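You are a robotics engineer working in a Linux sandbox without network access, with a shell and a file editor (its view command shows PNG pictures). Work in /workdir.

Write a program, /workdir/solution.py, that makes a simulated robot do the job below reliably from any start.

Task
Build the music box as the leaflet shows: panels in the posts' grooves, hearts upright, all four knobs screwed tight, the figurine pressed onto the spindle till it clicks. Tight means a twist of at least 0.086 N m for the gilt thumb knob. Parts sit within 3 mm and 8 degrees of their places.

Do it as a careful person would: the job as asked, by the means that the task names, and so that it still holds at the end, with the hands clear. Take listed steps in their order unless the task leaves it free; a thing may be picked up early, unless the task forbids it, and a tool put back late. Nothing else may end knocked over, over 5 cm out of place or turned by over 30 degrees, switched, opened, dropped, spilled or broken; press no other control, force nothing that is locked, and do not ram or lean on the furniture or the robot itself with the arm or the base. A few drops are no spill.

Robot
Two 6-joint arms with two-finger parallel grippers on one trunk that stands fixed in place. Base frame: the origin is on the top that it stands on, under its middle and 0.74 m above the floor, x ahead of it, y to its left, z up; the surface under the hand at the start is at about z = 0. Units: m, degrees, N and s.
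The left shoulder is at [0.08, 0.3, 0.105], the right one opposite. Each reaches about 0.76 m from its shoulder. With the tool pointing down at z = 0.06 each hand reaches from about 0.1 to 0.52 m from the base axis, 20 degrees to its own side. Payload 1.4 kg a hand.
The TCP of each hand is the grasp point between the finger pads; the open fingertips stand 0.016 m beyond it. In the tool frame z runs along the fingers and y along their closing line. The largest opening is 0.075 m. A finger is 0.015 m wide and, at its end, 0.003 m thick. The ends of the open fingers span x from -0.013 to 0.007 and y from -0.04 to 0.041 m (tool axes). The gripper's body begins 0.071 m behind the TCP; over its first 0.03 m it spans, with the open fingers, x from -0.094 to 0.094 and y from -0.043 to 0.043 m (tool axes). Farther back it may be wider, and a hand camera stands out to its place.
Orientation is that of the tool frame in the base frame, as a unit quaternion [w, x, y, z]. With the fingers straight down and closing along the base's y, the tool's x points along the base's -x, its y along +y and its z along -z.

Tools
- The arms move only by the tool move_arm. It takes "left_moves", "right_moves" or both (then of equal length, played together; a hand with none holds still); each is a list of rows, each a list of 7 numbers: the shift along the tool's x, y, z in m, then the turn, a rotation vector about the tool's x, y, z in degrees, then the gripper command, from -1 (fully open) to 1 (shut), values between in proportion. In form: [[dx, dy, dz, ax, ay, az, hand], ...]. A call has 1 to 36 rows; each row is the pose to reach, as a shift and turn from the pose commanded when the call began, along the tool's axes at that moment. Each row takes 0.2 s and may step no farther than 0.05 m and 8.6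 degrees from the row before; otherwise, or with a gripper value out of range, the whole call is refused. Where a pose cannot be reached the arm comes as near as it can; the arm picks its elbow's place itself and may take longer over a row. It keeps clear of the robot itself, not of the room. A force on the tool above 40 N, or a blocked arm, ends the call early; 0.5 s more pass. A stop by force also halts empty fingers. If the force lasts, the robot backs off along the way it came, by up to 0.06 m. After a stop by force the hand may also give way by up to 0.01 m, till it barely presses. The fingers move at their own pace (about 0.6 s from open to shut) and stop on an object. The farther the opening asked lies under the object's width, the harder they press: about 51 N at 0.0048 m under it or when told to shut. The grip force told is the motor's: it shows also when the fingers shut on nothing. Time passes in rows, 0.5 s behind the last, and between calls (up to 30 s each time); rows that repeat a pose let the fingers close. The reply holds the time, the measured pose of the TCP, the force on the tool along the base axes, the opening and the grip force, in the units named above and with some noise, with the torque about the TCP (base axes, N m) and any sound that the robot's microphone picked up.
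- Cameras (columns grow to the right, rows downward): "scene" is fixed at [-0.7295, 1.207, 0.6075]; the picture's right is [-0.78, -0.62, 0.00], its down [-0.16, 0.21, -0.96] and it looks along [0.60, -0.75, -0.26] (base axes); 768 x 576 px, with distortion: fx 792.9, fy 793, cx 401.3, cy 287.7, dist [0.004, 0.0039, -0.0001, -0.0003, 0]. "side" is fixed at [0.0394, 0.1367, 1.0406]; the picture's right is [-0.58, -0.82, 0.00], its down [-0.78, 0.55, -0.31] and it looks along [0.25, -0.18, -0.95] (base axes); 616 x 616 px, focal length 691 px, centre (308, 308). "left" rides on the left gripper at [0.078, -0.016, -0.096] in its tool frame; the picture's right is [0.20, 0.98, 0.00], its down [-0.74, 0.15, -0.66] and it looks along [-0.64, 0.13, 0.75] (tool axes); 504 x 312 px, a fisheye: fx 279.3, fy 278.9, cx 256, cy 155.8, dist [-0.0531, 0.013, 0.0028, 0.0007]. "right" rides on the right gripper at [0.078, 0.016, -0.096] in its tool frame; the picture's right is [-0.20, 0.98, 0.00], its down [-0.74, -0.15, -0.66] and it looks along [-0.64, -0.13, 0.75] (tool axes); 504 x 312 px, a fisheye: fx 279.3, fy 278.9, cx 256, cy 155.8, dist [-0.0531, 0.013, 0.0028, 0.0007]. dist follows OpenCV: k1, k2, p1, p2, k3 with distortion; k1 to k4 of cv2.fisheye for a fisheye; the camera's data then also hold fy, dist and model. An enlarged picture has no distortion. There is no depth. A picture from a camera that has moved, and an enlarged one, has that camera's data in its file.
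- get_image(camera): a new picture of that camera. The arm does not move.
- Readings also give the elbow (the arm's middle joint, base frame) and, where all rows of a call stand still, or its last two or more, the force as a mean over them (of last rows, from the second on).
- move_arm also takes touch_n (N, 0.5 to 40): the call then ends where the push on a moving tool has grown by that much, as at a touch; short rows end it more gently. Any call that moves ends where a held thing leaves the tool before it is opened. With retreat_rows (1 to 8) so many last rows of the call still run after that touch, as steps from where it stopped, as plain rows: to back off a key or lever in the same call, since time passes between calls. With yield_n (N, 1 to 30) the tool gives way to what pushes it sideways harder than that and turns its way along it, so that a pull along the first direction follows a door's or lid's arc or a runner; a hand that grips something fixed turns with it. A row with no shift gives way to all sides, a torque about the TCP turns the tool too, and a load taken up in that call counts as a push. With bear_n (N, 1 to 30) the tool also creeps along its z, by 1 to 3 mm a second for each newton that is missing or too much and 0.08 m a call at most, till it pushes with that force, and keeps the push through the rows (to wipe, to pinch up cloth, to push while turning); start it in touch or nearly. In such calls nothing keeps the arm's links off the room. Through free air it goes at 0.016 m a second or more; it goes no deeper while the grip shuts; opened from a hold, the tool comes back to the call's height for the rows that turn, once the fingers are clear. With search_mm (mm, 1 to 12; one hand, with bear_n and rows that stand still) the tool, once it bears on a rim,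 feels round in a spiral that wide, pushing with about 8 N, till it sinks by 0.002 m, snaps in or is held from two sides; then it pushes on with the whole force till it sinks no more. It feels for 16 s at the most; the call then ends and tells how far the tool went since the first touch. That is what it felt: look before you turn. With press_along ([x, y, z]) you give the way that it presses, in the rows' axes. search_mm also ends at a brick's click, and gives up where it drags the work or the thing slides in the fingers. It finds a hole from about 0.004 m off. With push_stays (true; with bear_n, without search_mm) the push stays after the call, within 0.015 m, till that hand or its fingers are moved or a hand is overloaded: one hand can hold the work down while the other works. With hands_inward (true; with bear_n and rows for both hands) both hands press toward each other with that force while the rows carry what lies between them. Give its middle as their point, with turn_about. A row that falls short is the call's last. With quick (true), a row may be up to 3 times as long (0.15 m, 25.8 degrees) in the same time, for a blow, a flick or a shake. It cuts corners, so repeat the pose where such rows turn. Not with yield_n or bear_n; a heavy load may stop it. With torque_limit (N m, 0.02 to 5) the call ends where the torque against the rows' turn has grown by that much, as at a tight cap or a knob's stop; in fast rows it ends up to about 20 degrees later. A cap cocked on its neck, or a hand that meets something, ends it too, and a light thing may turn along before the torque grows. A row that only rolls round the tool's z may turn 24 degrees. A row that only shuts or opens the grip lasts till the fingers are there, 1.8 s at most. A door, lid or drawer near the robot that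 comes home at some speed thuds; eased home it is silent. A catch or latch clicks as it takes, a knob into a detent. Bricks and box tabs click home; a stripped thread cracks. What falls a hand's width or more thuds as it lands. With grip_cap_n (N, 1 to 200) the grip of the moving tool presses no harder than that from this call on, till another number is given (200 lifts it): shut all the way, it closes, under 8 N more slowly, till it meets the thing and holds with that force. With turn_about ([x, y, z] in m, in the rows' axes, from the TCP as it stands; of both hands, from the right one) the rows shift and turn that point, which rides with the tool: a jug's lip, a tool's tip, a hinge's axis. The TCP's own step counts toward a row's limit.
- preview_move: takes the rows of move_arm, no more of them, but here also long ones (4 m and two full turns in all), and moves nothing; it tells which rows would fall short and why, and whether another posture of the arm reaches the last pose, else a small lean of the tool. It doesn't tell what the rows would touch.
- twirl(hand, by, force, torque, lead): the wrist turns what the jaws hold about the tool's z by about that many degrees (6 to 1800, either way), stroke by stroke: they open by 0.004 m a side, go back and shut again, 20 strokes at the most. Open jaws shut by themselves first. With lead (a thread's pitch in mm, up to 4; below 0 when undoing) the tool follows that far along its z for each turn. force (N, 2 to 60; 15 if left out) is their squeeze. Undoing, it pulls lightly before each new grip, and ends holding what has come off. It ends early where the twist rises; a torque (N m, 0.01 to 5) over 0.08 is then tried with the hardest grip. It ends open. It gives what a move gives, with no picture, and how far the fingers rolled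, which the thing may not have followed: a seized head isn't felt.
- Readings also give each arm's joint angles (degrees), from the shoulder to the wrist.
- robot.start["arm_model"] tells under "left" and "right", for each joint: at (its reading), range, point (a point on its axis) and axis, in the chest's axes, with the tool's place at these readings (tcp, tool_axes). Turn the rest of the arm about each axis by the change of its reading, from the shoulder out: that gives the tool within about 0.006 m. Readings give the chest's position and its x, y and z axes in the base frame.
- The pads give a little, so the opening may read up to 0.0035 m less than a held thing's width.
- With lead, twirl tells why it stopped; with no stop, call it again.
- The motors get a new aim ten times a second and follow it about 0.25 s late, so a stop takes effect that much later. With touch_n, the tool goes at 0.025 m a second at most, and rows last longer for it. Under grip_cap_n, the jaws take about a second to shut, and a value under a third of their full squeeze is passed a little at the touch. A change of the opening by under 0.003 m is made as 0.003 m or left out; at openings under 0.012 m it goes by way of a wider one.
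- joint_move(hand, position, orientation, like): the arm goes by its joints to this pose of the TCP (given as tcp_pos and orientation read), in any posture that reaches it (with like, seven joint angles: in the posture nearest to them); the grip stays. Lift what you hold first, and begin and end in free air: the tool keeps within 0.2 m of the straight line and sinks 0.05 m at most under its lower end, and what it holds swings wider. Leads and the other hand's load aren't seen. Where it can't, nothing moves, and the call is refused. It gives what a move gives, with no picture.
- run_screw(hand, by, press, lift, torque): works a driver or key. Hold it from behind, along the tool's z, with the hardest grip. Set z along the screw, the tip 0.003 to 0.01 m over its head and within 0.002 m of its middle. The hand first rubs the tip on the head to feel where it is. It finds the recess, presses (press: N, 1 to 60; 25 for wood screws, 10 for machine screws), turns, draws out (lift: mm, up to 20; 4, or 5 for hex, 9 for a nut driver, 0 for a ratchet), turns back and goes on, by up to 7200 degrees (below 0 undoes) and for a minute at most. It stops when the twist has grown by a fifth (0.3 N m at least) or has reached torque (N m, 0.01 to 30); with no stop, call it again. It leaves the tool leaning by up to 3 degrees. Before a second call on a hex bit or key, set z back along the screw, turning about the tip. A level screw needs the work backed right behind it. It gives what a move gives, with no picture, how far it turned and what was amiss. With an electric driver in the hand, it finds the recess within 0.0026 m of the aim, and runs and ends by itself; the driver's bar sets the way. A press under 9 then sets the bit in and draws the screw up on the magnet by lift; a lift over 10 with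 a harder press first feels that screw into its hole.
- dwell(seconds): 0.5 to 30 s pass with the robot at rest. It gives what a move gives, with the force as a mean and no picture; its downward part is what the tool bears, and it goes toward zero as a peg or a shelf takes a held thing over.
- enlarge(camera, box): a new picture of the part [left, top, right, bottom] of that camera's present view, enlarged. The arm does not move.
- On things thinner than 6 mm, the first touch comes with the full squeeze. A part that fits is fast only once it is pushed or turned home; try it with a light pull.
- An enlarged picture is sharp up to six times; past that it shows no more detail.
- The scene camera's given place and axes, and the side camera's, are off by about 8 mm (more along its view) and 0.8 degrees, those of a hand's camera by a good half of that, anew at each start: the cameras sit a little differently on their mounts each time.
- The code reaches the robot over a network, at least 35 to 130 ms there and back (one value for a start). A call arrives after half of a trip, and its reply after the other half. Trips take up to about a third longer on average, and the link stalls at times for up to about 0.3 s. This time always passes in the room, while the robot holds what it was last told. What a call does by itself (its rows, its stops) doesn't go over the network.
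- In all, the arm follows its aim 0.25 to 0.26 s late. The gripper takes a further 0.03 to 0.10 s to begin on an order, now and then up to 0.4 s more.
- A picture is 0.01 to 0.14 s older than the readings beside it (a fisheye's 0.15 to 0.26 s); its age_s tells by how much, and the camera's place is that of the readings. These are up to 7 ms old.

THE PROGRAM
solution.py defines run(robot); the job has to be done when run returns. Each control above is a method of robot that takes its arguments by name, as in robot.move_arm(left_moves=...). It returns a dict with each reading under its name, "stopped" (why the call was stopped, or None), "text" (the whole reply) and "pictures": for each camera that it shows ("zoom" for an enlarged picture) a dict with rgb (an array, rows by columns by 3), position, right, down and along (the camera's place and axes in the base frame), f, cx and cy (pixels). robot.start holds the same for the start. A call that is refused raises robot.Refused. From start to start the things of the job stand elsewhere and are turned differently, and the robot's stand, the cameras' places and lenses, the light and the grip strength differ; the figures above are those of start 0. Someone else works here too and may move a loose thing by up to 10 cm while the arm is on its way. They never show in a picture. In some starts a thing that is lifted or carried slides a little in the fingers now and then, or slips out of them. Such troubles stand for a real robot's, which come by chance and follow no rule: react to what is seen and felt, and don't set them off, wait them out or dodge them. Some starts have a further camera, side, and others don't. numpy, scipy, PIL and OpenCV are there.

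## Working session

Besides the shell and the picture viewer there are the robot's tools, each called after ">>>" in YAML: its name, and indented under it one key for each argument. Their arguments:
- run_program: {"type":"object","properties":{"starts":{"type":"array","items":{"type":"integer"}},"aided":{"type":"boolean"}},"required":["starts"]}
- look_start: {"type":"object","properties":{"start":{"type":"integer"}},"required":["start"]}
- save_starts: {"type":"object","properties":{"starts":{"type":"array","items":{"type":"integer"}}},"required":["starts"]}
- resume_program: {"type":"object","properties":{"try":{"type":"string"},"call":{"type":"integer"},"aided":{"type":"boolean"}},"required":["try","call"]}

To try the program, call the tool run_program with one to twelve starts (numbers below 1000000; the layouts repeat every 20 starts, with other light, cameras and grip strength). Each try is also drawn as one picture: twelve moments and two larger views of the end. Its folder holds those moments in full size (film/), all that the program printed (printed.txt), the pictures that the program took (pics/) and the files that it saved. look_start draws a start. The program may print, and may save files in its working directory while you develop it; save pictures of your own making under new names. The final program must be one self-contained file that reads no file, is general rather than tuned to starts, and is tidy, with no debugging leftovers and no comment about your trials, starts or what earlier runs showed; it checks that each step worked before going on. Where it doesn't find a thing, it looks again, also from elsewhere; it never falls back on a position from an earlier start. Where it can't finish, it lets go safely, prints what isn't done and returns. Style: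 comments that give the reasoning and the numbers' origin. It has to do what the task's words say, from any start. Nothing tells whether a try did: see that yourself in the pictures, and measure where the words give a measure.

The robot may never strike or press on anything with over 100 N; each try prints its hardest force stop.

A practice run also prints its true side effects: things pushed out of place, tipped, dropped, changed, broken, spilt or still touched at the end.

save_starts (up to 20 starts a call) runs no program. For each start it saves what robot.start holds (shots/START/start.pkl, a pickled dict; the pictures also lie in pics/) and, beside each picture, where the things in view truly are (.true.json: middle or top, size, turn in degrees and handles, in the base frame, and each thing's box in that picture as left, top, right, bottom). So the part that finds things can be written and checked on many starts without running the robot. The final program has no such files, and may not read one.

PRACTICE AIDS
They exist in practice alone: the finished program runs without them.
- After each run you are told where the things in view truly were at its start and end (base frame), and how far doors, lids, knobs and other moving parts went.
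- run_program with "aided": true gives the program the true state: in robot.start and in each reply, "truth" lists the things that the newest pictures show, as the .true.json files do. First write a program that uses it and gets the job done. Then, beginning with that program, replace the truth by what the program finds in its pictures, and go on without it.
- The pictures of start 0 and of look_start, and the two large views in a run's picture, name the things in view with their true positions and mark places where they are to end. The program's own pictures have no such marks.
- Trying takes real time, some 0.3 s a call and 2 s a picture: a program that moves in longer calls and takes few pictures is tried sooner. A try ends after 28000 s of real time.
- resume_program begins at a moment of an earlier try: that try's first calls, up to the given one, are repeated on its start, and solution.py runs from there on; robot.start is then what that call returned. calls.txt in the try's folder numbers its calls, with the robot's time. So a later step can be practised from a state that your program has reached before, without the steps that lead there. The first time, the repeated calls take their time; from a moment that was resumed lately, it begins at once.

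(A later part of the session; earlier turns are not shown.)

```bash
cd /workdir && cat src/a_base.py src/b_view.py src/c_arm.py
```

```text
import contextlib
import functools
import itertools

import cv2
import numpy as np
from scipy.spatial import ConvexHull
from scipy.spatial.transform import Rotation

MM, DEG = 1e-3, np.pi / 180
EX, EY, EZ = np.eye(3)


class Trouble(Exception):
    """A step went wrong; the job looks again and repeats the step."""


# ---------------------------------------------------------------------------------------------
# Poses are 4 x 4 matrices; most helpers also take stacks of them.

def rot(v):
    v = np.asarray(v, float)
    return Rotation.from_rotvec(v.reshape(-1, 3)).as_matrix().reshape(v.shape[:-1] + (3, 3))


def rotvec(R):
    return Rotation.from_matrix(R.reshape(-1, 3, 3)).as_rotvec().reshape(R.shape[:-1])


def pose(R=np.eye(3), p=(0, 0, 0)):
    R, p = np.asarray(R, float), np.asarray(p, float)
    T = np.zeros(np.broadcast_shapes(R.shape[:-2], p.shape[:-1]) + (4, 4))
    T[..., :3, :3], T[..., :3, 3], T[..., 3, 3] = R, p, 1
    return T


def spin(axis, angle, p=(0, 0, 0)):
    """The pose at p that is turned about axis number 0, 1 or 2."""
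    T = pose(p=np.zeros(np.shape(angle) + (3,)) + p)
    i, j = (axis + 1) % 3, (axis + 2) % 3
    T[..., i, i] = T[..., j, j] = np.cos(angle)
    T[..., j, i] = np.sin(angle)
    T[..., i, j] = -T[..., j, i]
    return T


def inv(T):
    R = np.swapaxes(T[..., :3, :3], -1, -2)
    return pose(R, -(R @ T[..., :3, 3:])[..., 0])


def apply(T, points):
    return points @ np.swapaxes(T[..., :3, :3], -1, -2) + T[..., None, :3, 3]


def moved(T, shift):
    return pose(p=shift) @ T


def nudged(T, d):
    """T shifted by d[:3] and turned about its own origin by d[3:], both in the outer axes."""
    return pose(rot(d[..., 3:]) @ T[..., :3, :3], T[..., :3, 3] + d[..., :3])


def gap(A, B):
    """The d for which nudged(A, d) is B."""
    turn = rotvec(B[..., :3, :3] @ np.swapaxes(A[..., :3, :3], -1, -2))
    return np.concatenate([B[..., :3, 3] - A[..., :3, 3], turn], -1)


def norm(v):
    return np.linalg.norm(v, axis=-1)


def unit(v):
    return v / np.maximum(norm(v), 1e-12)[..., None]


def angle_between(a, b):
    return np.arccos(np.clip((unit(a) * unit(b)).sum(-1), -1, 1))


def spread(shift, turn):
    """Six standard deviations of a pose from one for the shift and one for the turn."""
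    return np.repeat([shift, turn], 3)


# ---------------------------------------------------------------------------------------------
# The readings are degrees off, but the project board carries a 10 mm grid from which a picture
# tells its camera's place to about 0.1 mm. So the world frame is the board's: the origin lies on
# the table under the board's middle (where the plinth is fixed), x points away from the robot.

MAT_Z = 18 * MM
MAT_HALF = np.array([160, 420]) * MM
PITCH = 10 * MM
# How boldly each grid line is printed (0 to 9), from -150 to 150 mm in x and from -410 to 410 mm
# in y. The pattern tells the lines apart.
BOLDNESS = [np.array([int(c) for c in text], float) for text in (
    '9555595555955559555595555955559',
    '29695295863947749378492685925868147680367812588214783147840368412595214852138631387')]


def sample(image, uv, mode=cv2.INTER_LINEAR):
    """The image's values at pixel positions of any shape; zero outside."""
    flat = np.clip(uv.reshape(-1, 2), -9, 4000).astype(np.float32)
    padded = np.pad(flat, ((0, 1024 - len(flat) % 1024), (0, 0))).reshape(-1, 1024, 2)
    values = cv2.remap(image, padded, None, mode).reshape((-1,) + image.shape[2:])
    return values[:len(flat)].reshape(uv.shape[:-1] + image.shape[2:])


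class View:
    """An undistorted picture and its camera's pose T in the world (z along the view)."""

    def __init__(self, picture, T):
        self.rgb = np.ascontiguousarray(picture['rgb'][..., :3], np.uint8)
        self.f = picture['f']
        self.centre = np.array([picture['cx'], picture['cy']]) - 0.5
        self.size = np.array(self.rgb.shape[1::-1])
        self.T = T
        self.information = self.tints = self.clear = None
        self.soft = cv2.GaussianBlur(self.rgb.astype(np.float32), (0, 0), 0.8)
        r, g, b = np.moveaxis(self.soft + 4, -1, 0)
        self.blue = ((b > 1.1 * r) & (b > 1.03 * g) & (b > 35)).astype(np.uint8)
        self.board_colour = np.log(np.median(self.soft[self.blue > 0], 0) + 2) if self.blue.any() else None
        self.light = np.log(self.rgb[..., :2].astype(np.float32).sum(2) + 10)
        self.slope = [cv2.Sobel(self.soft, -1, 1 - k, k, scale=1 / 8) for k in (0, 1)]
        # An edge counts from about 2 % of the brightness per pixel; grid lines and shadows on
        # the board do not count.
        self.gain = (1 - cv2.erode(self.blue, np.ones((3, 3), np.uint8))) / (0.02 * norm(self.soft) + 1.5)

    @property
    def eye(self):
        return self.T[:3, 3]

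    def project(self, points):
        local = (points - self.eye) @ self.T[:3, :3]
        return local[..., :2] / np.maximum(local[..., 2:], 1e-4) * self.f + self.centre

    def inside(self, uv, border=2):
        return ((uv >= border) & (uv <= self.size - 1 - border)).all(-1)

    def rays(self, uv):
        """Directions through pixels, in the camera's axes."""
        return np.concatenate([(uv - self.centre) / self.f, np.ones(uv.shape[:-1] + (1,))], -1)

    def on_level(self, uv, z):
        d = self.rays(np.asarray(uv, float)) @ self.T[:3, :3].T
        return self.eye + d * ((z - self.eye[2]) / np.minimum(d[..., 2:], -1e-3))


def grid_points(view):
    """Points on thin bright lines in the blue: rays, normals of their lines' planes, weights."""
    g = cv2.GaussianBlur(view.light, (0, 0), 1.1 if view.f < 650 else 1.8)
    d1, d2 = np.float32([[-0.5, 0, 0.5]]), np.float32([[1, -2, 1]])
    gx, gy, xx, yy = (cv2.filter2D(g, -1, k) for k in (d1, d1.T, d2, d2.T))
    xy = cv2.filter2D(gx, -1, d1.T)
    root = np.hypot(xx - yy, 2 * xy)
    across, along = (xx + yy - root) / 2, (xx + yy + root) / 2
    angle = 0.5 * np.arctan2(2 * xy, xx - yy) + np.pi / 2
    n = np.stack([np.cos(angle), np.sin(angle)], -1)
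    to_crest = n * (-(gx * n[..., 0] + gy * n[..., 1]) / np.minimum(across, -1e-9))[..., None]
    mask = cv2.erode(view.blue, np.ones((5, 5), np.uint8), borderValue=0) > 0
    mask &= (across < (-0.004 if view.f < 650 else -0.002)) & (abs(along) < -0.4 * across)
    mask &= (abs(to_crest) < 0.55).all(-1)
    rays = view.rays(np.argwhere(mask)[:, ::-1] + to_crest[mask].astype(float))
    tangents = np.c_[-n[mask][:, 1], n[mask][:, 0], np.zeros(len(rays))]
    return rays, unit(np.cross(rays, tangents)), np.minimum(-across[mask], 0.04).astype(float)


def line_axes(planes, R):
    """Per point: the world axis that is constant along its line, and the misfit of that."""
    tilt = abs(planes @ R.T)[:, :2]
    return tilt.argmax(1), tilt.min(1)


def grid_rotation(view, rays, planes, weight):
    """The camera's rotation that makes the lines run along x and y."""
    R = view.T[:3, :3]
    for scale in (0.25, 0.15, 0.1, 0.07, 0.05, 0.035, 0.025):
        run = np.eye(3)[1 - line_axes(planes, R)[0]]
        e, J = (planes @ R.T * run).sum(1), np.cross(planes @ R.T, run)
        w = weight / (1 + (e / scale) ** 2) ** 2
        R = rot(-np.linalg.solve(J.T @ (J * w[:, None]) + 1e-4 * np.eye(3), J.T @ (w * e))) @ R
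    # One pixel's direction is biased by a degree or two; connected pieces of line are not.
    axis, misfit = line_axes(planes, R)
    pixel = np.round(rays[:, :2] * view.f + view.centre).astype(int)
    piece = np.zeros(len(rays), int)
    for a in (0, 1):
        mine = (axis == a) & (misfit < 0.12)
        image = np.zeros(view.blue.shape, np.uint8)
        image[pixel[mine, 1], pixel[mine, 0]] = 1
        piece[mine] = 2 * cv2.connectedComponents(image)[1][pixel[mine, 1], pixel[mine, 0]] + a
    keep = (piece > 0) & (np.bincount(piece)[piece] >= 6)
    rays, across, weight, piece = unit(rays[keep]), np.eye(3)[axis[keep]], weight[keep], piece[keep]

    def mean(x):
        return (np.bincount(piece, x) / np.maximum(np.bincount(piece), 1))[piece]

    for _ in range(6 if keep.sum() > 100 else 0):
        d = rays @ R.T
        a, z = (d * across).sum(1), -d[:, 2]
        J = np.cross(d, (across * z[:, None] + EZ * a[:, None]) / (a * a + z * z)[:, None])
        terms = np.stack([t - mean(t) for t in (np.arctan2(a, z), *J.T)], 1)
        terms *= np.hypot(a, z)[:, None] * view.f
        e, J = terms[:, 0], terms[:, 1:]
        w = weight / (1 + mean(e * e) / 0.2 ** 2) ** 2
        R = rot(-np.linalg.solve(J.T @ (J * w[:, None]) + np.eye(3), J.T @ (w * e))) @ R
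    return R


def grid_position(view, R, rays, planes, weight):
    """The camera's height from the lines' spacing, and its x and y up to whole squares."""
    axis, misfit = line_axes(planes, R)
    d = rays @ R.T
    slope = d[:, :2] / np.maximum(-d[:, 2:], 1e-3)
    w = weight * (misfit < 0.12) * np.exp(-norm(slope - np.median(slope, 0)) ** 2 / 0.18)
    heights = (view.eye[2] - MAT_Z) * np.linspace(0.8, 1.2, 161)
    waves = [np.exp(2j * np.pi / PITCH * np.outer(heights, slope[axis == a, a])) @ w[axis == a]
             for a in (0, 1)]
    best = (abs(waves[0]) + abs(waves[1])).argmax()
    phase = -np.angle([waves[0][best], waves[1][best]]) / (2 * np.pi) * PITCH
    return np.r_[phase + np.round((view.eye[:2] - phase) / PITCH) * PITCH, heights[best] + MAT_Z]


def grid_refine(view, T, rays, planes, weight):
    """Fits the camera to the nearest grid lines. Gives the pose and its information matrix, or
    None where the lines do not fit."""
    axis, misfit = line_axes(planes, T[:3, :3])
    keep = (misfit < 0.12) & ((unit(rays) @ T[2, :3]) < -0.35)
    if keep.sum() < 300:
        return None
    rays, across, weight = rays[keep], np.eye(3)[axis[keep]], weight[keep]
    weight = weight / weight.mean()
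    off_middle = norm(unit(rays) - unit(np.median(rays, 0)))
    start, stay = T, np.diag(spread(4 * MM, 1 * DEG) ** -2.0)
    for reach, scale in ((0.25, 2.5), (0.3, 1.5), (0.4, 1), (0.6, 0.6), (3, 0.4), (3, 0.3), (3, 0.3)):
        d, height = rays @ T[:3, :3].T, T[2, 3] - MAT_Z
        a, own = (d * across).sum(1), across @ T[:3, 3]
        line = np.round((own - height * a / d[:, 2]) / PITCH) * PITCH
        n = across * height + EZ * (line - own)[:, None]
        # Residuals in units of 1/350 rad (a pixel of a wide picture), whatever the zoom.
        to_pixels = 350 / norm((n @ T[:3, :3])[:, :2])
        e = (n * d).sum(1) * to_pixels
        J = np.c_[-across[:, :2] * d[:, 2:], a, np.cross(d, n)] * to_pixels[:, None]
        w = weight / (1 + (e / scale) ** 2) ** 2 * np.exp(-(off_middle / reach) ** 2 / 2)
        # Neighbouring points share their errors: about a hundred count as one with 0.3 px.
        H = J.T @ (J * w[:, None]) / 9
        T = nudged(T, -np.linalg.solve(H + stay, J.T @ (w * e) / 9 + stay @ gap(start, T)))
    good = abs(e) < 0.5
    enough = min(good @ across[:, 0], good @ across[:, 1]) > 80
    return (T, H) if enough and np.average(good, weights=weight) > 0.65 else None


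def grid_squares(view, T, doubt):
    """Shifts T by the whole squares that best suit the lines' boldness, the board's outline and
    the expected place, which is good to about `doubt`."""
    expected, view.T = view.T, T
    shifts = np.arange(-25, 26)
    lines = np.arange(-70, 71)
    clean = cv2.erode(view.blue, np.ones((3, 3), np.uint8))
    score = []
    for a in (0, 1):
        points = np.zeros((len(lines), len(lines), 7, 3)) + MAT_Z
        points[..., a] = lines[:, None, None] * PITCH + np.array([-4, -3, -0.8, 0, 0.8, 3, 4]) * MM
        points[..., 1 - a] = (lines[:, None] + 0.5) * PITCH
        uv = view.project(points)
        ok = sample(clean, uv, cv2.INTER_NEAREST).all(2) & (norm(uv[:, :, 0] - uv[:, :, -1]) > 7)
        contrast = sample(view.light, uv) @ np.array([-3, -3, 4, 4, 4, -3, -3])
        seen = np.flatnonzero(ok.sum(1) >= 3)
        bold = np.array([np.median(contrast[i, ok[i]]) for i in seen])
        pattern = np.pad(BOLDNESS[a], 100)
        s = -0.5 * ((T[a, 3] + shifts * PITCH - expected[a, 3]) / doubt) ** 2
        for k, shift in enumerate(shifts if len(seen) >= 5 else ()):
            printed = pattern[lines[seen] + shift + len(pattern) // 2]
            likeness = unit(bold - bold.mean()) @ unit(printed - printed.mean())
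            s[k] -= min(len(seen), 16) / 2 * np.log(1.05 - max(likeness, 0) ** 2)
        # Blue beyond the board's edge, or none shortly before it, speaks against a shift.
        points[..., a] += PITCH / 2
        uv = view.project(points[:, :, 3])
        blue = sample(view.blue, uv, cv2.INTER_NEAREST).sum(1) >= 3
        on_board = abs((lines + 0.5 + shifts[:, None]) * PITCH) < MAT_HALF[a]
        near_blue = view.inside(uv)[:, sample(clean, uv, cv2.INTER_NEAREST).any(0)].sum(1) >= 6
        score.append(s - 2.0 * (~on_board @ (1.0 * blue)) - 1.0 * (on_board @ (1.0 * (near_blue & ~blue))))
    view.T = expected
    return moved(T, [shifts[s.argmax()] * PITCH for s in score] + [0])


def locate(view, doubt):
    """Replaces the view's expected camera pose by the measured one, if the grid is seen well."""
    points = grid_points(view)
    if len(points[0]) < 400:
        return False
    found = grid_refine(view, view.T, *points) if doubt < 2 * MM else None
    if found is None:
        R = grid_rotation(view, *points)
        found = grid_refine(view, pose(R, grid_position(view, R, *points)), *points)
        if found is None:
            return False
        found = grid_squares(view, found[0], max(doubt, 3 * MM)), found[1]
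    if norm(found[0][:3, 3] - view.eye) > 4 * doubt + 4 * MM:
        return False
    view.T, view.information = found
    return True


# ---------------------------------------------------------------------------------------------
# The arms. Lengths and limits are those of robot.start["arm_model"], whose third joint is a dummy.

REAL_JOINTS = [0, 1, 3, 4, 5, 6]
LOW = np.array([-148, -88, 2, -88, 2, -118]) * DEG
HIGH = np.array([173, 118, 175, 88, 178, 118]) * DEG
UPPER_ARM, FOREARM, WRIST = 0.264, np.array([-0.06, 0, 0.245]), 0.074
HAND = np.array([0.044, 0, 0.1663])  # the TCP from the wrist's middle: it is off the roll axis
FULL_OPENING = 75 * MM
ROW_TIME = 0.2
# Measured per joint: how far the aim must lead it against friction, how much its stopping place
# scatters (it sticks and slips), half its backlash, and the wrist's extra lag in seconds.
FRICTION = np.array([0.28, 1.05, 0.8, 0.62, 0.64, 0.62]) * DEG
SCATTER = np.array([0.06, 0.16, 0.26, 0.19, 0.09, 0.14]) * DEG
BACKLASH = np.array([0.12, 0, 0, 0.04, 0.08, 0.08]) * DEG
EXTRA_LAG = np.array([0, 0, 0, 0.12, 0.12, 0.12])
# What is calibrated at each start, with its standard deviation: the base's place and turn, the
# joints' zeros, their sag under the hand's weight, their scale, and the camera's mount.
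UNKNOWNS = np.r_[0.15, 0.15, 6 * MM, 1 * DEG, 1 * DEG, 8 * DEG, 0, np.full(5, 2.5 * DEG),
                 np.array([0, 2, 3, 3, 6, 10]) * DEG, np.full(6, 0.4 * DEG), spread(4 * MM, 0.6 * DEG)]
BASE, ZERO, SAG, SCALE, MOUNT = slice(0, 6), slice(6, 12), slice(12, 18), slice(18, 24), slice(24, 30)
< truncated lines 327-361 >
..., -1, 1))
    shoulder = np.arctan2(x, z) - np.arctan2(length * np.sin(bend), UPPER_ARM + length * np.cos(bend))
    elbow = bend - np.arctan2(FOREARM[0], FOREARM[2])
    return np.stack([side * heading, shoulder, elbow, (pitch - shoulder - elbow + np.pi) % (2 * np.pi) - np.pi,
                     np.pi / 2 - side * np.arcsin(np.clip(M[..., 1, 2], -1, 1)),
                     side * np.arctan2(M[..., 1, 0], M[..., 1, 1])], -1)


def slack(q):
    """The least distance to a joint's end. The elbow is straight at 14 degrees, and near that the
    arm cannot be steered, so 30 degrees count as its end."""
    return np.minimum(np.minimum(q - LOW, HIGH - q).min(-1), q[..., 2] - 30 * DEG)


def eased_shares(seconds):
    """The shares of a way that are done after each row, with a gentle start and stop."""
    steps = np.ones(int(seconds / ROW_TIME) + 1)
    steps = np.convolve(steps, (1, 2, 1)) if len(steps) > 2 else steps
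    return np.cumsum(steps) / steps.sum()


def camera_pose(picture):
    R = np.array([picture['right'], picture['down'], picture['along']], float).T
    return pose(Rotation.from_matrix(R).as_matrix(), picture['position'])


class Arm:
    """One arm: calibrates itself from its pictures and moves to true world poses."""

    def __init__(self, robot, name):
        self.robot, self.name = robot, name
        self.side = 1 if name == 'right' else -1
        self.foot = pose(p=(0.06, -0.3 * self.side, 0))
        self.lens = robot.start['pictures'][name]
        self.x = np.zeros(len(UNKNOWNS))
        self.x[:3] = self.foot[:3, 3] - (0.32, -0.05, 0)  # the board lies ahead, between the arms
        self.x_first = self.x.copy()
        self.covariance = np.diag(UNKNOWNS ** 2)
        self.samples, self.board_colours = [], []
        self.fix = None
        self.link = None
        self.read(robot.start)
        self.mount = inv(self.read_pose) @ camera_pose(self.lens)
        self.aim, self.aim_known = self.motor.copy(), False
        self.bias = np.zeros(6)
        self.opening = FULL_OPENING
        self.grip_cap = None
        self.held = self.gripped = None  # the part with the tool's pose in its frame; its width

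    def read(self, reply):
        """Takes in a reply. The joint angles and the tool's pose are rounded in different ways,
        so together they tell the motors' angles best."""
        w, x, y, z = reply[self.name + '_orientation']
        self.read_pose = pose(Rotation.from_quat([x, y, z, w]).as_matrix(), reply[self.name + '_tcp_pos'])
        q = np.array(reply[self.name + '_joint angles'])[REAL_JOINTS] * DEG
        frames = links(self.side, q)
        weight = 1 / spread(0.12 * MM, 0.045 * DEG)
        J = jacobian(self.side, frames, frames[6][:3, 3]) * weight
        miss = gap(self.foot @ frames[6], self.read_pose) * weight
        self.motor = q + np.linalg.solve(J @ J.T + np.eye(6) / (0.04 * DEG) ** 2, J @ miss)
        self.link = np.clip(self.motor if self.link is None else self.link,
                            self.motor - BACKLASH, self.motor + BACKLASH)
        self.width = reply[self.name + '_gripper_width']
        self.force = np.array(reply.get(self.name + '_mean force', reply[self.name + '_ft_force']))

    # ----- the calibrated model

    def bend(self, q, x):
        """True less read joint angles."""
        frames = links(self.side, q)
        lever = -jacobian(self.side, frames, frames[5][..., :3, 3] + 0.07 * frames[5][..., :3, 2])[..., 2]
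        return x[..., ZERO] + x[..., SAG] * lever + x[..., SCALE] * np.sin(q - MID_POSTURE)

    def frames(self, q, x=None):
        x = self.x if x is None else x
        base = nudged(np.eye(4), x[..., BASE])
        return [base @ f for f in links(self.side, q + self.bend(q, x))]

    def camera_on_tool(self, x=None):
        return nudged(self.mount, (self.x if x is None else x)[..., MOUNT])

    def local_fix(self, near):
        """What the model missed in the last picture; it fades over some centimetres."""
        if self.fix is None:
            return np.zeros(6)
        away = gap(self.fix[0], near) / spread(80 * MM, 25 * DEG)
        return self.fix[1] * np.exp(-(away * away).sum(-1, keepdims=True))

    def tool(self, q=None):
        T = self.frames(self.link if q is None else q)[6]
        return nudged(T, self.local_fix(T))

    def solve(self, T):
        """The joint readings at which the tool truly is at T."""
        true = joints_for(self.side, inv(nudged(np.eye(4), self.x[BASE])) @ nudged(T, -self.local_fix(T)))
        return true - self.bend(true - self.bend(true - self.x[ZERO], self.x), self.x)

    def solve_roughly(self, T):
        """The same to a degree or two, for very many poses."""
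        return joints_for(self.side, inv(nudged(np.eye(4), self.x[BASE])) @ T) - self.bend(MID_POSTURE, self.x)

    def calibrate(self):
        """Least squares over the located pictures: the first dozen and the latest forty."""
        chosen = self.samples[:12] + self.samples[12:][-40:]
        q, seen, whiten = (np.array(part) for part in zip(*chosen))
        free = np.flatnonzero(UNKNOWNS)
        for _ in range(3 if len(chosen) < 6 else 1):
            xs = np.tile(self.x, (len(free) + 1, 1))
            xs[np.arange(len(free)) + 1, free] += 1e-5
            cameras = self.frames(q, xs[:, None])[6] @ self.camera_on_tool(xs[:, None])
            r = (whiten @ gap(seen, cameras)[..., None])[..., 0]
            r = (r / np.sqrt(1 + (norm(r[0]) / 6) ** 2 * (len(chosen) > 5))[:, None]).reshape(len(xs), -1)
            r = np.c_[r, (xs - self.x_first)[:, free] / UNKNOWNS[free]]
            J = (r[1:] - r[0]) / 1e-5
            self.covariance[np.ix_(free, free)] = covariance = np.linalg.inv(J @ J.T)
            self.x[free] -= covariance @ J @ r[0]

    def doubt(self):
        """How far off the camera's predicted place may be."""
        xs = self.x + np.eye(len(self.x)) * 1e-5
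        places = (self.frames(self.link, xs)[6] @ self.camera_on_tool(xs))[:, :3, 3]
        J = (places - (self.frames(self.link)[6] @ self.camera_on_tool())[:3, 3]) / 1e-5
        return np.sqrt(np.linalg.eigvalsh(J.T @ self.covariance @ J)[-1] + (0.5 * MM) ** 2)

    def look(self, point=None, radius=None):
        """A located picture: a wide one, or one of what lies within `radius` of a world point."""
        expected = self.tool() @ self.camera_on_tool()
        middle, half = np.array([0.0, -0.3]), 0.85
        if point is not None:
            local = apply(inv(expected), np.array([point]))[0]
            middle = np.clip(local[:2] / max(local[2], 0.02), (-0.7, -0.55), (0.7, 0.5))
            half = np.clip(radius * norm(local) / max(local[2], 0.02) ** 2, 0.2, 0.85)
        # The box is given in the fisheye's pixels; its width sets the square that comes back.
        ends = middle + np.array([[-half, 0], [0, 0], [half, 0]])
        theta = np.arctan(norm(ends))
        bent = theta * (1 + sum(k * theta ** (2 * i + 2) for i, k in enumerate(self.lens['dist'])))
        uv = unit(ends) * bent[:, None] * self.lens['f'] + (self.lens['cx'], self.lens['cy'])
        height, width = self.lens['rgb'].shape[:2]
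        row = int(np.clip(uv[1, 1], 12, height - 12))
        box = [int(max(uv[0, 0], 0)), row - 10, int(min(uv[2, 0], width)), row + 10]
        view = View(self.robot.enlarge(camera=self.name, box=box)['pictures']['zoom'], expected)
        view.hand = self  # DEV
        if locate(view, self.doubt()):
            # The model is good to about 0.4 mm and 0.1 degrees; the picture adds its own doubt.
            model = np.diag(spread(0.35 * MM, 0.09 * DEG) ** 2)
            noise = np.linalg.inv(view.information + 1e-3 * np.eye(6))
            self.samples.append((self.link.copy(), view.T, np.linalg.cholesky(np.linalg.inv(model + noise)).T))
            self.calibrate()
            plain = self.frames(self.link)[6]
            camera = plain @ self.camera_on_tool()
            view.T = nudged(camera, 4 * model @ np.linalg.solve(4 * model + noise, gap(camera, view.T)))
            self.fix = plain, gap(plain, view.T @ inv(self.camera_on_tool()))
        if view.blue.mean() > 0.15:
            self.board_colours.append(view.board_colour)
        view.board_colour = np.median(self.board_colours or [np.log([95, 113, 132])], 0)
        view.tool, view.width = self.tool(), self.width
        view.carried = [(self.held[0].kind.shape, view.tool @ inv(self.held[1]))] if self.held else []
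        DEV.saw(view, expected)  # DEV
        return view

    # ----- moving

    def send(self, aims, opening=None, **options):
        """Plays rows of commanded joint angles. Gives the reason for a stop, or None."""
        if opening is not None:
            self.opening = opening
        aims = np.clip(np.reshape(aims, (-1, 6)), LOW + 0.3 * DEG, HIGH - 0.3 * DEG)
        # Rows may be 50 mm and 8.6 degrees long; longer ones are split.
        while True:
            chain = np.vstack([self.aim, aims])
            poses = links(self.side, chain)[6]
            steps = gap(poses[:-1], poses[1:])
            parts = 1 + np.maximum(norm(steps[:, :3]) / 0.048, norm(steps[:, 3:]) / (8.3 * DEG)).astype(int)
            if parts.max() == 1:
                break
            aims = np.vstack([np.linspace(a, b, n + 1)[1:] for a, b, n in zip(chain, aims, parts)])
        for first in range(0, len(aims), 36):
            batch = aims[first:first + 36]
            local = inv(links(self.side, self.aim)[6]) @ links(self.side, batch)[6]
            rows = np.c_[local[:, :3, 3], rotvec(local[:, :3, :3]) / DEG,
                         np.full(len(batch), np.clip(1 - 2 * self.opening / FULL_OPENING, -1, 1))]
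            reply = self.robot.move_arm(**{self.name + '_moves': rows.tolist()}, **options)
            self.read(reply)
            self.reply = reply
            self.aim = batch[-1].copy()
            if reply['stopped']:
                self.lose_aim()
                return reply['stopped']
        return None

    def lose_aim(self):
        """After a stop the command is somewhere near the arm; regain_aim settles it."""
        self.aim, self.aim_known = self.motor.copy(), False

    def regain_aim(self):
        """In free air: one absolute move, to where the arm is, makes the command known again."""
        if not self.aim_known:
            T = self.foot @ links(self.side, self.aim)[6]
            x, y, z, w = Rotation.from_matrix(T[:3, :3]).as_quat()
            like = np.insert(self.aim / DEG, 2, 0)
            try:
                self.read(self.robot.joint_move(hand=self.name, position=T[:3, 3].tolist(),
                                                orientation=[w, x, y, z], like=like.tolist()))
                self.aim_known, self.bias = True, np.zeros(6)
            except self.robot.Refused:
                pass

    def lead(self, q, way):
        """How far the aim must be ahead of joints that move this way. The shoulder's friction
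        and sag grow with the hand's reach; the bias is what the last moves lacked."""
        frames = links(self.side, q)
        reach = norm(frames[5][:2, 3] + 0.07 * frames[5][:2, 2]) - 0.02
        lead = way * FRICTION
        lead[1] = (0.4 - 1.8 * reach + way[1] * (0.1 + 2.8 * reach)) * DEG
        return lead + self.bias

    def follow(self, path, rest=2, learn=0.3, **options):
        """Takes the links through rows of joint angles. Each joint's aim leads it by its friction
        and backlash in the way it is going, and the wrist's also by its lag."""
        path = np.vstack([self.link, np.reshape(path, (-1, 6))])
        aims, way, anchor = [], np.zeros(6), self.link.copy()
        # A joint that is to stand still is eased off, or it would creep.
        eased = (self.aim + self.motor + self.lead(self.link, way)) / 2
        for k, q in enumerate(path[1:], 1):
            going = abs(q - anchor) > 0.04 * DEG
            way, anchor = np.where(going, np.sign(q - anchor), way), np.where(going, q, anchor)
            early = (path[min(k + 1, len(path) - 1)] - q) * EXTRA_LAG / ROW_TIME
            aims.append(np.where(way == 0, eased, q + self.lead(q, way) + way * BACKLASH + early))
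        stopped = self.send(aims + aims[-1:] * rest, **options)
        if not stopped:
            self.link = np.clip(self.link - way * BACKLASH * (abs(self.motor - path[-2]) > 4 * BACKLASH),
                                self.motor - BACKLASH, self.motor + BACKLASH)
            lack = abs(way) * (self.aim - self.motor - self.lead(self.link, way))
            if learn: DEV.lead(self, way, path)  # DEV
            self.bias = np.clip(self.bias + learn * np.clip(lack, -0.6 * DEG, 0.6 * DEG), -1.2 * DEG, 1.2 * DEG)
        return stopped

    def line(self, T, speed):
        """Rows of joint angles that take the tool straight to T."""
        start = self.tool()
        d = gap(start, T)
        return self.solve(nudged(start, d * eased_shares(max(norm(d[:3]), 0.15 * norm(d[3:])) / speed)[:, None]))

    def miss(self, T, point):
        """The shift and turn that a point riding with the tool lacks of where it would be at T."""
        return gap(self.tool() @ pose(p=point), T @ pose(p=point))

    def settle(self, T, point, within, turn=0.7 * DEG, height=1.2 * MM, tries=10):
        """Brings a point on the tool to its place. A joint cannot creep, so each try takes a
        run-up, from above, with only those joints that promise more gain than scatter."""
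        limits = np.array([within, within, height, turn, turn, turn])
        for left in range(tries, -1, -1):
            error = self.miss(T, point) / limits
            if max(norm(error[:2]), *abs(error[2:])) < 1 + 0.5 * (left < tries / 2):
                DEV.log('settled after', tries - left, error * limits / spread(MM, DEG))  # DEV
                return True
            if not left:
                break
            frames = self.frames(self.link)
            J = jacobian(self.side, frames, apply(frames[6], point[None])[0]) / limits
            options = []
            for used in list(itertools.product((0, 1), repeat=6))[1:]:
                step = np.linalg.lstsq(J.T * used, error, rcond=1e-6)[0] * used
                options.append((norm(error - step @ J) ** 2 + (SCATTER * norm(J)) ** 2 @ used, step, used))
            _, step, used = min(options, key=lambda option: option[0])
            way = np.where(J[:, 2] > 0, -1, 1) * used
            back = self.link + way * np.minimum(way * step - 0.5 * DEG, 0)
            if self.follow([back, back, self.link + step], learn=0.5):
                break
        DEV.log('not settled', error * limits / spread(MM, DEG))  # DEV
        return False

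    def fingers(self, opening, cap=None):
        """Moves the fingers alone; the call lasts till they are there."""
        options = {} if cap in (None, self.grip_cap) else {'grip_cap_n': cap}
        self.grip_cap = cap or self.grip_cap
        return self.send([self.aim], opening, **options)
```

```bash
cd /workdir && sed -n 18,64p src/c_arm.py; cat src/d_shape.py src/e_parts.py
```

```text
# What is calibrated at each start, with its standard deviation: the base's place and turn, the
# joints' zeros, their sag under the hand's weight, their scale, and the camera's mount.
UNKNOWNS = np.r_[0.15, 0.15, 6 * MM, 1 * DEG, 1 * DEG, 8 * DEG, 0, np.full(5, 2.5 * DEG),
                 np.array([0, 2, 3, 3, 6, 10]) * DEG, np.full(6, 0.4 * DEG), spread(4 * MM, 0.6 * DEG)]
BASE, ZERO, SAG, SCALE, MOUNT = slice(0, 6), slice(6, 12), slice(12, 18), slice(18, 24), slice(24, 30)
MID_POSTURE = np.array([0, 20, 80, 50, 90, 0]) * DEG
DOWN = np.diag([-1.0, 1, -1, 1])  # fingers down, closing along y


def links(side, q):
    """The six links' frames and the tool's, from the foot of the first joint."""
    steps = [spin(2, side * q[..., 0], (0, 0, 0.105)), spin(1, q[..., 1], (0.02, 0, 0)),
             spin(1, q[..., 2], (0, 0, UPPER_ARM)), spin(1, q[..., 3], FOREARM),
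             spin(0, side * (q[..., 4] - np.pi / 2), (0, 0, WRIST)), spin(2, side * q[..., 5]),
             pose(p=HAND)]
    return list(itertools.accumulate(steps, np.matmul))


def joint_axes(side, frames):
    return np.stack([f[..., :3, a] * s for f, a, s in
                     zip(frames, (2, 1, 1, 1, 0, 2), (side, 1, 1, 1, side, side))], -2)


def jacobian(side, frames, point):
    """Rows: how the point shifts and the tool turns with each joint."""
    axes = joint_axes(side, frames)
    arms = point[..., None, :] - np.stack([f[..., :3, 3] for f in frames[:6]], -2)
    return np.concatenate([np.cross(axes, arms), axes], -1)


def joints_for(side, T):
    """Closed-form joint angles for a tool pose; a pose out of reach gives a straight elbow."""
    wrist = T[..., :3, 3] - T[..., :3, :3] @ HAND
    heading = np.arctan2(wrist[..., 1], wrist[..., 0])
    M = spin(2, -heading) @ T
    pitch = np.arctan2(M[..., 0, 2], M[..., 2, 2])
    x = norm(wrist[..., :2]) - 0.02 - WRIST * np.sin(pitch)
    z = wrist[..., 2] - 0.105 - WRIST * np.cos(pitch)
    length = norm(FOREARM)
    bend = np.arccos(np.clip((x * x + z * z - UPPER_ARM ** 2 - length ** 2) / (2 * UPPER_ARM * length), -1, 1))
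    shoulder = np.arctan2(x, z) - np.arctan2(length * np.sin(bend), UPPER_ARM + length * np.cos(bend))
    elbow = bend - np.arctan2(FOREARM[0], FOREARM[2])
    return np.stack([side * heading, shoulder, elbow, (pitch - shoulder - elbow + np.pi) % (2 * np.pi) - np.pi,
                     np.pi / 2 - side * np.arcsin(np.clip(M[..., 1, 2], -1, 1)),
                     side * np.arctan2(M[..., 1, 0], M[..., 1, 1])], -1)



# ---------------------------------------------------------------------------------------------
# Shapes. A solid is a stack of rings (in mm) with a colour; a shape is a few solids.

GREEN, BRASS, CREAM, PINK, DARK, OTHER = range(6)


def oblong(x, y, corner=0.0):
    """A rectangle's outline with rounded corners, anticlockwise."""
    a = (np.arange(4)[:, None] + np.linspace(0, 1, 6 if corner else 1)) * np.pi / 2
    middles = np.array([[1, 1], [-1, 1], [-1, -1], [1, -1]]) * (x / 2 - corner, y / 2 - corner)
    return (middles[:, None] + corner * np.stack([np.cos(a), np.sin(a)], -1)).reshape(-1, 2)


def prism(outline, low, high, chamfer=0.0, at=(0, 0)):
    outline = np.asarray(outline, float)
    n = unit(np.roll(outline, -1, 0) - outline) @ np.array([[0, -1], [1, 0]])
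    before = np.roll(n, 1, 0)
    inner = outline - chamfer * (n + before) / (1 + (n * before).sum(1, keepdims=True))
    layers = [(inner, low), (outline, low + chamfer), (outline, high - chamfer), (inner, high)]
    return np.array([np.c_[ring + at, np.full(len(ring), z)] for ring, z in layers[::1 if chamfer else 3]])


def lathe(*profile, at=(0, 0), sides=32):
    """A round solid from (radius, z) or (radius along x, radius along y, z), bottom first."""
    a = np.arange(sides) * 2 * np.pi / sides
    return np.array([np.c_[p[0] * np.cos(a) + at[0], p[-2] * np.sin(a) + at[1], np.full(sides, p[-1])]
                     for p in profile])


def hole(radius, z, at=(0, 0)):
    """A hole's mouth, as a flat disc just clear of the face that it lies in."""
    return lathe((radius, z - 0.03), (radius, z + 0.03), at=at, sides=16)


class Shape:
    """Faces for hiding, points on edges for fitting, and points on faces for colour and room."""

    def __init__(self, *solids, spacing=2.0):
        self.solids = [rings * MM for _, rings in solids]
        faces, edges = [], []
        for (colour, _), rings in zip(solids, self.solids):
            ends = [np.broadcast_to(r.mean(0), r[None].shape) for r in (rings[0], rings[-1])]
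            a = np.concatenate([ends[0], rings, ends[1]])
            b = np.roll(a, -1, 1)
            quads = np.stack([a[:-1], b[:-1], b[1:], a[1:]], 2)
            n = np.cross(quads[:, :, 2] - quads[:, :, 0], quads[:, :, 3] - quads[:, :, 1])
            n[[0, -1]] = n[[0, -1]].sum(1, keepdims=True)
            n = unit(n)
            faces.append((quads.reshape(-1, 4, 3), n.reshape(-1, 3), np.full(n.size // 3, colour)))
            edges.append(np.stack([a[1:-1], b[1:-1], n[:-1], n[1:]], 2).reshape(-1, 4, 3))
            edges.append(np.stack([a[1:-2], a[2:-1], n[1:-1], np.roll(n, 1, 1)[1:-1]], 2).reshape(-1, 4, 3))
        self.quads, self.normals, colours = (np.concatenate(part) for part in zip(*faces))
        self.corners = np.concatenate([rings.reshape(-1, 3) for rings in self.solids])
        self.middle = (self.corners.min(0) + self.corners.max(0)) / 2
        self.radius = norm(self.corners - self.middle).max()

        edges = np.concatenate(edges)
        edges = edges[norm(edges[:, 1] - edges[:, 0]) > 0.2 * MM]
        count = np.ceil(norm(edges[:, 1] - edges[:, 0]) / (spacing * MM)).astype(int)
        share = np.concatenate([(np.arange(c) + 0.5) / c for c in count])[:, None]
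        start, end, self.left, self.right = np.moveaxis(np.repeat(edges, count, 0), 1, 0)
        self.edge, self.run = start + share * (end - start), (end - start) / np.repeat(count, count)[:, None]
        self.sharp = (self.left * self.right).sum(1) < np.cos(40 * DEG)

        bend = np.cumsum(norm(self.run) * norm(self.left - self.right))
        self.outer = np.searchsorted(bend, (np.arange(70) + 0.5) / 70 * bend[-1])  # likely on the outline

        # Evenly by area, at low-discrepancy places within the faces.
        q = self.quads
        area = np.cumsum(norm(np.cross(q[:, 2] - q[:, 0], q[:, 3] - q[:, 1])))
        k = np.arange(400) + 0.5
        face = np.searchsorted(area, k * 0.6180340 % 1 * area[-1])
        s, t = (k * 0.7548777 % 1)[:, None], (k * 0.5698403 % 1)[:, None]
        q = q[face]
        t = np.where(norm(q[:, 1:2] - q[:, :1]) < 1e-9, t ** 0.5, t)
        t = np.where(norm(q[:, 3:] - q[:, 2:3]) < 1e-9, t ** 2, t)
        self.skin = (1 - t) * ((1 - s) * q[:, 0] + s * q[:, 1]) + t * ((1 - s) * q[:, 3] + s * q[:, 2])
        self.skin_normal, self.skin_colour = self.normals[face], colours[face]

    def hides(self, T, eye, points, slack=0.4 * MM):
        """Which world points this shape, at pose T, hides from the eye."""
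        back = inv(T)
        eye, points = apply(back, eye[None])[0], apply(back, points)
        rays, to_middle = points - eye, self.middle - eye
        length = norm(rays)
        near = (norm(np.cross(rays, to_middle)) < self.radius * length) & (length > norm(to_middle) - self.radius)
        hidden = np.zeros(len(points), bool)
        if near.any():
            quads = self.quads - eye
            offset = (quads[:, 0] * self.normals).sum(1)
            quads, normals, offset = quads[offset < 0], self.normals[offset < 0], offset[offset < 0]
            rays = rays[near].astype(np.float32)
            behind = rays @ normals.T.astype(np.float32) < offset - slack
            for k in range(4):
                behind &= rays @ np.cross(quads[:, k], quads[:, k - 1]).T.astype(np.float32) >= 0
            hidden[near] = behind.any(1)
        return hidden


def unhidden(view, points, things):
    """Which points the view shows, given (shape, pose) pairs that may stand in the way."""
    shown = view.inside(view.project(points), 3)
    for shape, T in things:
        shown[shown] = ~shape.hides(T, view.eye, points[shown])
    return shown


def edge_matches(view, shape, T, others, reach):
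    """For the edge points that the view shows: their places on the shape, their weights, the
    lines' normals in the picture, and the picture's edges within `reach` across each line."""
    to_eye = apply(inv(T), view.eye[None])[0] - shape.edge
    left, right = (shape.left * to_eye).sum(1) > 0, (shape.right * to_eye).sum(1) > 0
    # Outlines count fully; creases may show no contrast, and count less.
    kind = (left != right) + 0.4 * (left & right & shape.sharp)
    index = np.flatnonzero(kind)
    index = index[unhidden(view, apply(T, shape.edge[index]), [(shape, T), *others])]
    uv = view.project(apply(T, shape.edge[index]))
    run = view.project(apply(T, shape.edge[index] + shape.run[index])) - uv
    along = unit(run)
    across = along @ np.array([[0, 1], [-1, 0]])
    scale = view.f / max(norm(apply(T, shape.middle[None])[0] - view.eye), 0.05)
    half = int(np.clip(reach * scale + 3, 4, 45))
    steps = np.arange(-half - 1, half + 2)
    line = uv[:, None] + across[:, None] * steps[:, None]
    gx, gy = sample(view.slope[0], line), sample(view.slope[1], line)
    normal = norm(gx * across[:, None, :1] + gy * across[:, None, 1:])
    skew = norm(gx * along[:, None, :1] + gy * along[:, None, 1:])
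    a, b, c = normal[:, :-2], normal[:, 1:-1], normal[:, 2:]
    place = steps[1:-1] + np.clip(0.5 * (c - a) / np.maximum(2 * b - a - c, 1e-6), -0.5, 0.5)
    strength = np.maximum(b - 1.5 * skew[:, 1:-1], 0) * (b >= a) * (b > c) * sample(view.gain, line[:, 1:-1])
    place += (uv * across).sum(1, keepdims=True)
    return shape.edge[index], kind[index] * norm(run), across, place, strength ** 2 / (1 + strength ** 2), scale


def fit(shape, T, views, doubt, reach=None, prior=None):
    """Moves a shape till its edges lie on the edges in the views, each given with the things that
    may hide it there. `doubt` is the covariance of the prior pose, about the shape's middle.
    Gives the pose, its covariance, and the share of the shown edges that were found."""
    centred = pose(p=shape.middle)
    prior, T = (T if prior is None else prior) @ centred, T @ centred
    stay = np.linalg.inv(doubt)
    reach = reach or 2 * np.sqrt(np.diag(doubt)[:3].max())
    H, found, shown = stay, 0, 0
    for width in np.geomspace(max(reach, 0.6 * MM), 0.5 * MM, 2 + int(np.log2(max(reach / MM, 1)))):
        matches = [edge_matches(view, shape, T @ inv(centred), others, 1.5 * width) for view, others in views]
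        for blur in width * np.array([0.6, 0.5, 0.4, 0.3]):
            H, pull, found, shown = stay.copy(), stay @ gap(T, prior), 0, 0
            for (view, _), (points, weight, across, place, strength, scale) in zip(views, matches):
                world = apply(T, points - shape.middle)
                uv, depth = view.project(world), (world - view.eye) @ view.T[:3, 2]
                off = place - (uv * across).sum(1, keepdims=True)
                sigma = max(blur * scale, 0.7)
                likely = strength * np.exp(-0.5 * (off / sigma) ** 2)
                total = likely.sum(1)
                sure = total / (total + 0.15)
                plane = np.c_[across * view.f, -((uv - view.centre) * across).sum(1)] @ view.T[:3, :3].T
                J = np.c_[plane, np.cross(world - T[:3, 3], plane)] / depth[:, None]
                # Some 12 pixels of edge count as one measurement; the model is good to 0.15 mm.
                w = weight * sure / 12 / (0.5 * sigma ** 2 + (0.15 * MM * scale) ** 2)
                H += J.T @ (J * w[:, None])
                pull += J.T @ (w * (likely * off).sum(1) / np.maximum(total, 1e-9))
                near = strength * np.exp(-0.5 * (off / max(0.3 * MM * scale, 0.9)) ** 2)
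                found, shown = found + weight @ near.max(1), shown + weight.sum()
            T = nudged(T, np.linalg.solve(H, pull))
    return T @ inv(centred), np.linalg.inv(H), found / (shown + 20)

# ---------------------------------------------------------------------------------------------
# The kit. All sizes are in mm and were measured in close pictures against the board's grid.
# A part's frame lies in the middle of its underside, with z up as it is built in.

CORNERS = np.array([[1, 1], [1, -1], [-1, -1], [-1, 1]])
RODS = CORNERS * (36, 48)
FLOOR, ROD_TOP, PIN_TOP = 31, 91.2, 40.2
POST_FOOT = FLOOR - 3  # the posts stand in shallow pockets
DECK_FOOT = POST_FOOT + 50
SPINDLE_TOP = FLOOR + 71


def grips(width, centre, beyond, leans, headings=(0, 180), cost=0.0):
    """Tool poses on a part. The jaws close across `centre`, and the fingertips reach `beyond` it.
    The tool leans about the closing line; at lean 0 it comes down the part's axis."""
    heading, lean = np.array(list(itertools.product(headings, leans))).T * DEG
    T = spin(2, heading, np.array(centre) * MM) @ spin(1, lean) @ DOWN @ pose(p=(0, 0, (beyond - 16) * MM))
    return T, np.full(len(T), width * MM), np.full(len(T), cost)


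def every(step, end=180):
    return np.arange(-end, min(end + 1, 180), step)


class Kind:
    """A kind of part: its shape, its telling colour, the orientations in which it rests, the
    turns about its middle after which it looks much the same, or is the same, and its grips."""

    def __init__(self, name, shape, colour, rests, lookalikes, holds, twin=None):
        self.name, self.shape, self.colour = name, shape, colour
        self.round = len(lookalikes) == 1
        centred = pose(p=shape.middle)
        self.lookalikes = centred @ np.array(lookalikes) @ inv(centred)
        self.twins = centred @ np.array([pose()] if twin is None else [pose(), twin]) @ inv(centred)
        self.rests = [self.grounded(R) for R in rests]
        self.stable = np.array([self.grounded(R @ turn @ twin) for R in rests
                                for turn in self.lookalikes for twin in self.twins])
        self.grips, self.widths, self.costs = (np.concatenate(part) for part in zip(*holds))

    def grounded(self, T):
        """The pose shifted till the part's middle is over the origin and it touches z = 0."""
        return moved(T, -np.r_[apply(T, self.shape.middle[None])[0, :2], apply(T, self.shape.corners)[:, 2].min()])

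    def nearest_rest(self, T):
        return self.stable[(self.stable[:, 2, :3] @ T[2, :3]).argmax()]


HALF_TURN = spin(2, np.pi)


def lying(tilt, rolls):
    return list(spin(1, tilt * DEG) @ spin(2, np.array(rolls) * DEG))


def panel(name, length, *stand):
    # The edges are bare wood; the heart is printed on both faces, point down, on a cream disc.
    a = np.arange(24) * np.pi / 12
    heart = np.c_[11.4 * np.sin(-a) ** 3, 24.2 + 9.5 * np.cos(a) - 3 * np.cos(2 * a) - 2 * np.cos(3 * a)]
    marks = [(colour, rings[..., [0, 2, 1]] * (1, -1, 1)) for y in (-1, 1) for colour, rings in
             ((OTHER, lathe((16.2, y * 2.03 - 0.02), (16.2, y * 2.03 + 0.02), at=(0, 23.4), sides=24)),
              (PINK, prism(heart, y * 2.08 - 0.02, y * 2.08 + 0.02)))]
    shape = Shape((PINK, prism(oblong(length, 4), 0, 46)), *marks, *stand)
    shape.skin_colour[abs(shape.skin_normal[:, 1]) < 0.5] = OTHER
    if stand:
        return Kind(name, shape, PINK, [pose()], [pose()], [grips(4, (0, 0, 36), 8, [0])])
    return Kind(name, shape, PINK, [pose(), spin(0, 90 * DEG)], [pose(), spin(1, np.pi)],
                [grips(4, (0, 0, 38), 7, every(7.5, 45))], HALF_TURN)


QUARTERS = (0, 90, 180, 270)
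MOVEMENT = Kind('movement', Shape(
    (BRASS, prism(oblong(60, 38, 3.6), 0, 3.9, 0.4)), *[(OTHER, hole(2.6, 3.9, (x, 0))) for x in (-25.2, 25.2)],
    (BRASS, lathe((13, 3.9), (13, 22.1), (12.1, 23))), (OTHER, lathe((2.5, 23), (2.5, 70), (1.5, 71), sides=16)),
    (DARK, prism(oblong(6.2, 29.6), 3.9, 15.9, at=(16.6, 0))), (OTHER, prism(oblong(6.2, 29.6), 3.9, 15.9, at=(-16.6, 0)))),
    BRASS, [pose()], lying(0, (0, 180)), [grips(26, (0, 0, 16), 6, every(7.5, 30))])
POST = Kind('post', Shape(
    (GREEN, prism([(-10, -10), (10, -10), (10, -2.35), (5.5, -2.35), (5.5, 2.35), (10, 2.35), (10, 10), (2.35, 10),
                   (2.35, 5.5), (-2.35, 5.5), (-2.35, 10), (-10, 10)], 0, 50, 0.7)),
    (OTHER, hole(3, 50)), (OTHER, hole(3, 0))),
    GREEN, [pose(), *lying(90, [0])], lying(0, QUARTERS),
    [grips(20, (0, 0, z), 7, np.array(leans), QUARTERS) for z, leans in
     ((34, every(10, 80)), (25, (-90, 90)), (16, 180 + every(10, 80)))], pose(rot(np.pi * unit(EX + EY))))
LONG_PANEL, SHORT_PANEL = panel('long panel', 84), panel('short panel', 60)
DECK = Kind('deck', Shape(
    (CREAM, prism(oblong(126, 102, 8), 0, 5, 0.6)), *[(OTHER, hole(3.1, 5, at[::-1])) for at in RODS],
    (CREAM, lathe((21.9, 5), (21.9, 15.7), (21.1, 16.5))), (OTHER, hole(3.9, 16.5)), spacing=3),
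    CREAM, [pose()], lying(0, (0, 90)), [grips(43.8, (0, 0, 11), 3, every(7.5, 30), every(15))], HALF_TURN)
KNOB = Kind('knob', Shape((BRASS, lathe((7, 0), (7, 7), (9.5, 7.05), (9.9, 7.5), (9.9, 16), (8.3, 18), (5.4, 19.3), (2, 20)))),
            BRASS, [pose()], [pose()], [grips(19.8, (0, 0, 11.5), 5, every(7.5, 45), every(15))])
FIGURINE = Kind('figurine', Shape(
    (PINK, lathe((19.2, 0), (20, 0.8), (20, 10.2), (19.2, 11))), (OTHER, hole(2.8, 0)),
    (CREAM, lathe((16.4, 11), (16.6, 15), (15.2, 21), (13, 27), (9.7, 32), (8.2, 6.2, 34), (7.9, 6.2, 39), (9.4, 6.9, 45),
                  (11.8, 7.5, 51), (12.8, 6.4, 56), (10.7, 5, 59.5), (5.6, 4, 61), (4, 3.5, 63), sides=24))),
    PINK, [pose(), *lying(100, [0])], lying(0, (0, 45, 90, 135)),
    [grips(40, (0, 0, 6), 3.5, every(7.5, 15), every(15)),
     grips(40, (0, 0, 8), 2.5, [side * lean for side in (1, -1) for lean in (55, 60, 65, 75, 85, 100, 115)], every(15), 0.5)], HALF_TURN)

PLINTH = Shape(
    (CREAM, prism(oblong(108.8, 132.8, 7.2), 18, 25.4)), (CREAM, prism(oblong(105.6, 129.6, 6.2), 25.4, FLOOR, 0.6)),
    *[(BRASS, lathe((2.4, FLOOR), (2.4, ROD_TOP - 1.3), (1.5, ROD_TOP), at=at, sides=12)) for at in RODS],
    *[(BRASS, lathe((1.9, FLOOR), (1.9, PIN_TOP - 1.4), (0.8, PIN_TOP), at=(0, y), sides=12)) for y in (-25, 25)],
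    *[(CREAM, prism(oblong(21.2, 21.2), FLOOR, FLOOR + 0.03, at=at)) for at in RODS],
    *[(OTHER, prism(oblong(9, 111.3), 18, 26, at=(x, 0))) for x in (-59.2, 59.2)],
    *[(OTHER, prism(oblong(87.7, 9), 18, 26, at=(0, y))) for y in (-71.2, 71.2)], spacing=3)
STAND_SOLID = OTHER, prism(oblong(110, 22), -0.4, 10.6)
STAND = Shape(STAND_SOLID, spacing=4)
IN_STAND = {LONG_PANEL: panel('long panel', 84, STAND_SOLID), SHORT_PANEL: panel('short panel', 60, STAND_SOLID)}
LEAFLET_FOOT, LEAFLET_HALF = 0.178, 0.21  # an A3 sheet that leans back by 30 degrees, behind the board

# A finger's sections: z, x from and to, and its inner and outer face from the jaw's opening.
FINGER = np.array([(-66, -88, 7, 3.4, 27), (-56, -84, 7, 3.4, 26), (-48, -66, 7, 2.9, 22), (-38, -55, 7, 2.4, 17),
                   (-26, -43.7, 7, 1.7, 13), (-12, -30.6, 6.6, 1, 8), (-4, -24, 6.6, 0.5, 5.8), (15.5, -5.5, 6.3, -0.5, 2.9)])


@functools.lru_cache(None)
def finger_shape(opening_mm):
    """Both fingers, 0.7 mm stouter than they are: what lies next to their outline is not used."""
    half = opening_mm / 2
    return Shape(*[(DARK, np.array([[(x, y, z + 0.7) for x, y in ((x1 + 0.7, y1), (x0 - 0.7, y1), (x0 - 0.7, y0), (x1 + 0.7, y0))]
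                                    for z, x0, x1, inner, outer in FINGER
                                    for y0, y1 in [sorted((side * (half + inner - 0.7), side * (half + outer + 0.7)))]]))
                   for side in (1, -1)], spacing=50)


@functools.lru_cache(None)
def hand_points(opening_mm):
    """Points on the fingers, on the body with the camera (the data sheet's box), and on the wrist."""
    points = []
    for z in (16, 12, 7, 1, -6, -14, -23, -33, -44, -56):
        x0, x1, inner, outer = (np.interp(z, FINGER[:, 0], FINGER[:, k]) for k in range(1, 5))
        points += itertools.product(np.linspace(x0, x1, int((x1 - x0) / (6 if z > -20 else 12)) + 2),
                                    np.outer((1, -1), opening_mm / 2 + np.array([inner, outer])).ravel(), [z])
    points += itertools.product(np.linspace(-94, 94, 15), np.linspace(-43, 43, 7), [-68])
    points += itertools.product((-94, -44, 0, 50, 100), (-45, 0, 45), (-100, -125))
    points += [(-44 + 42 * np.cos(a), 42 * np.sin(a), z) for a in every(45) * DEG for z in (-160, -200, -250)]
    return np.array(points) * MM
```

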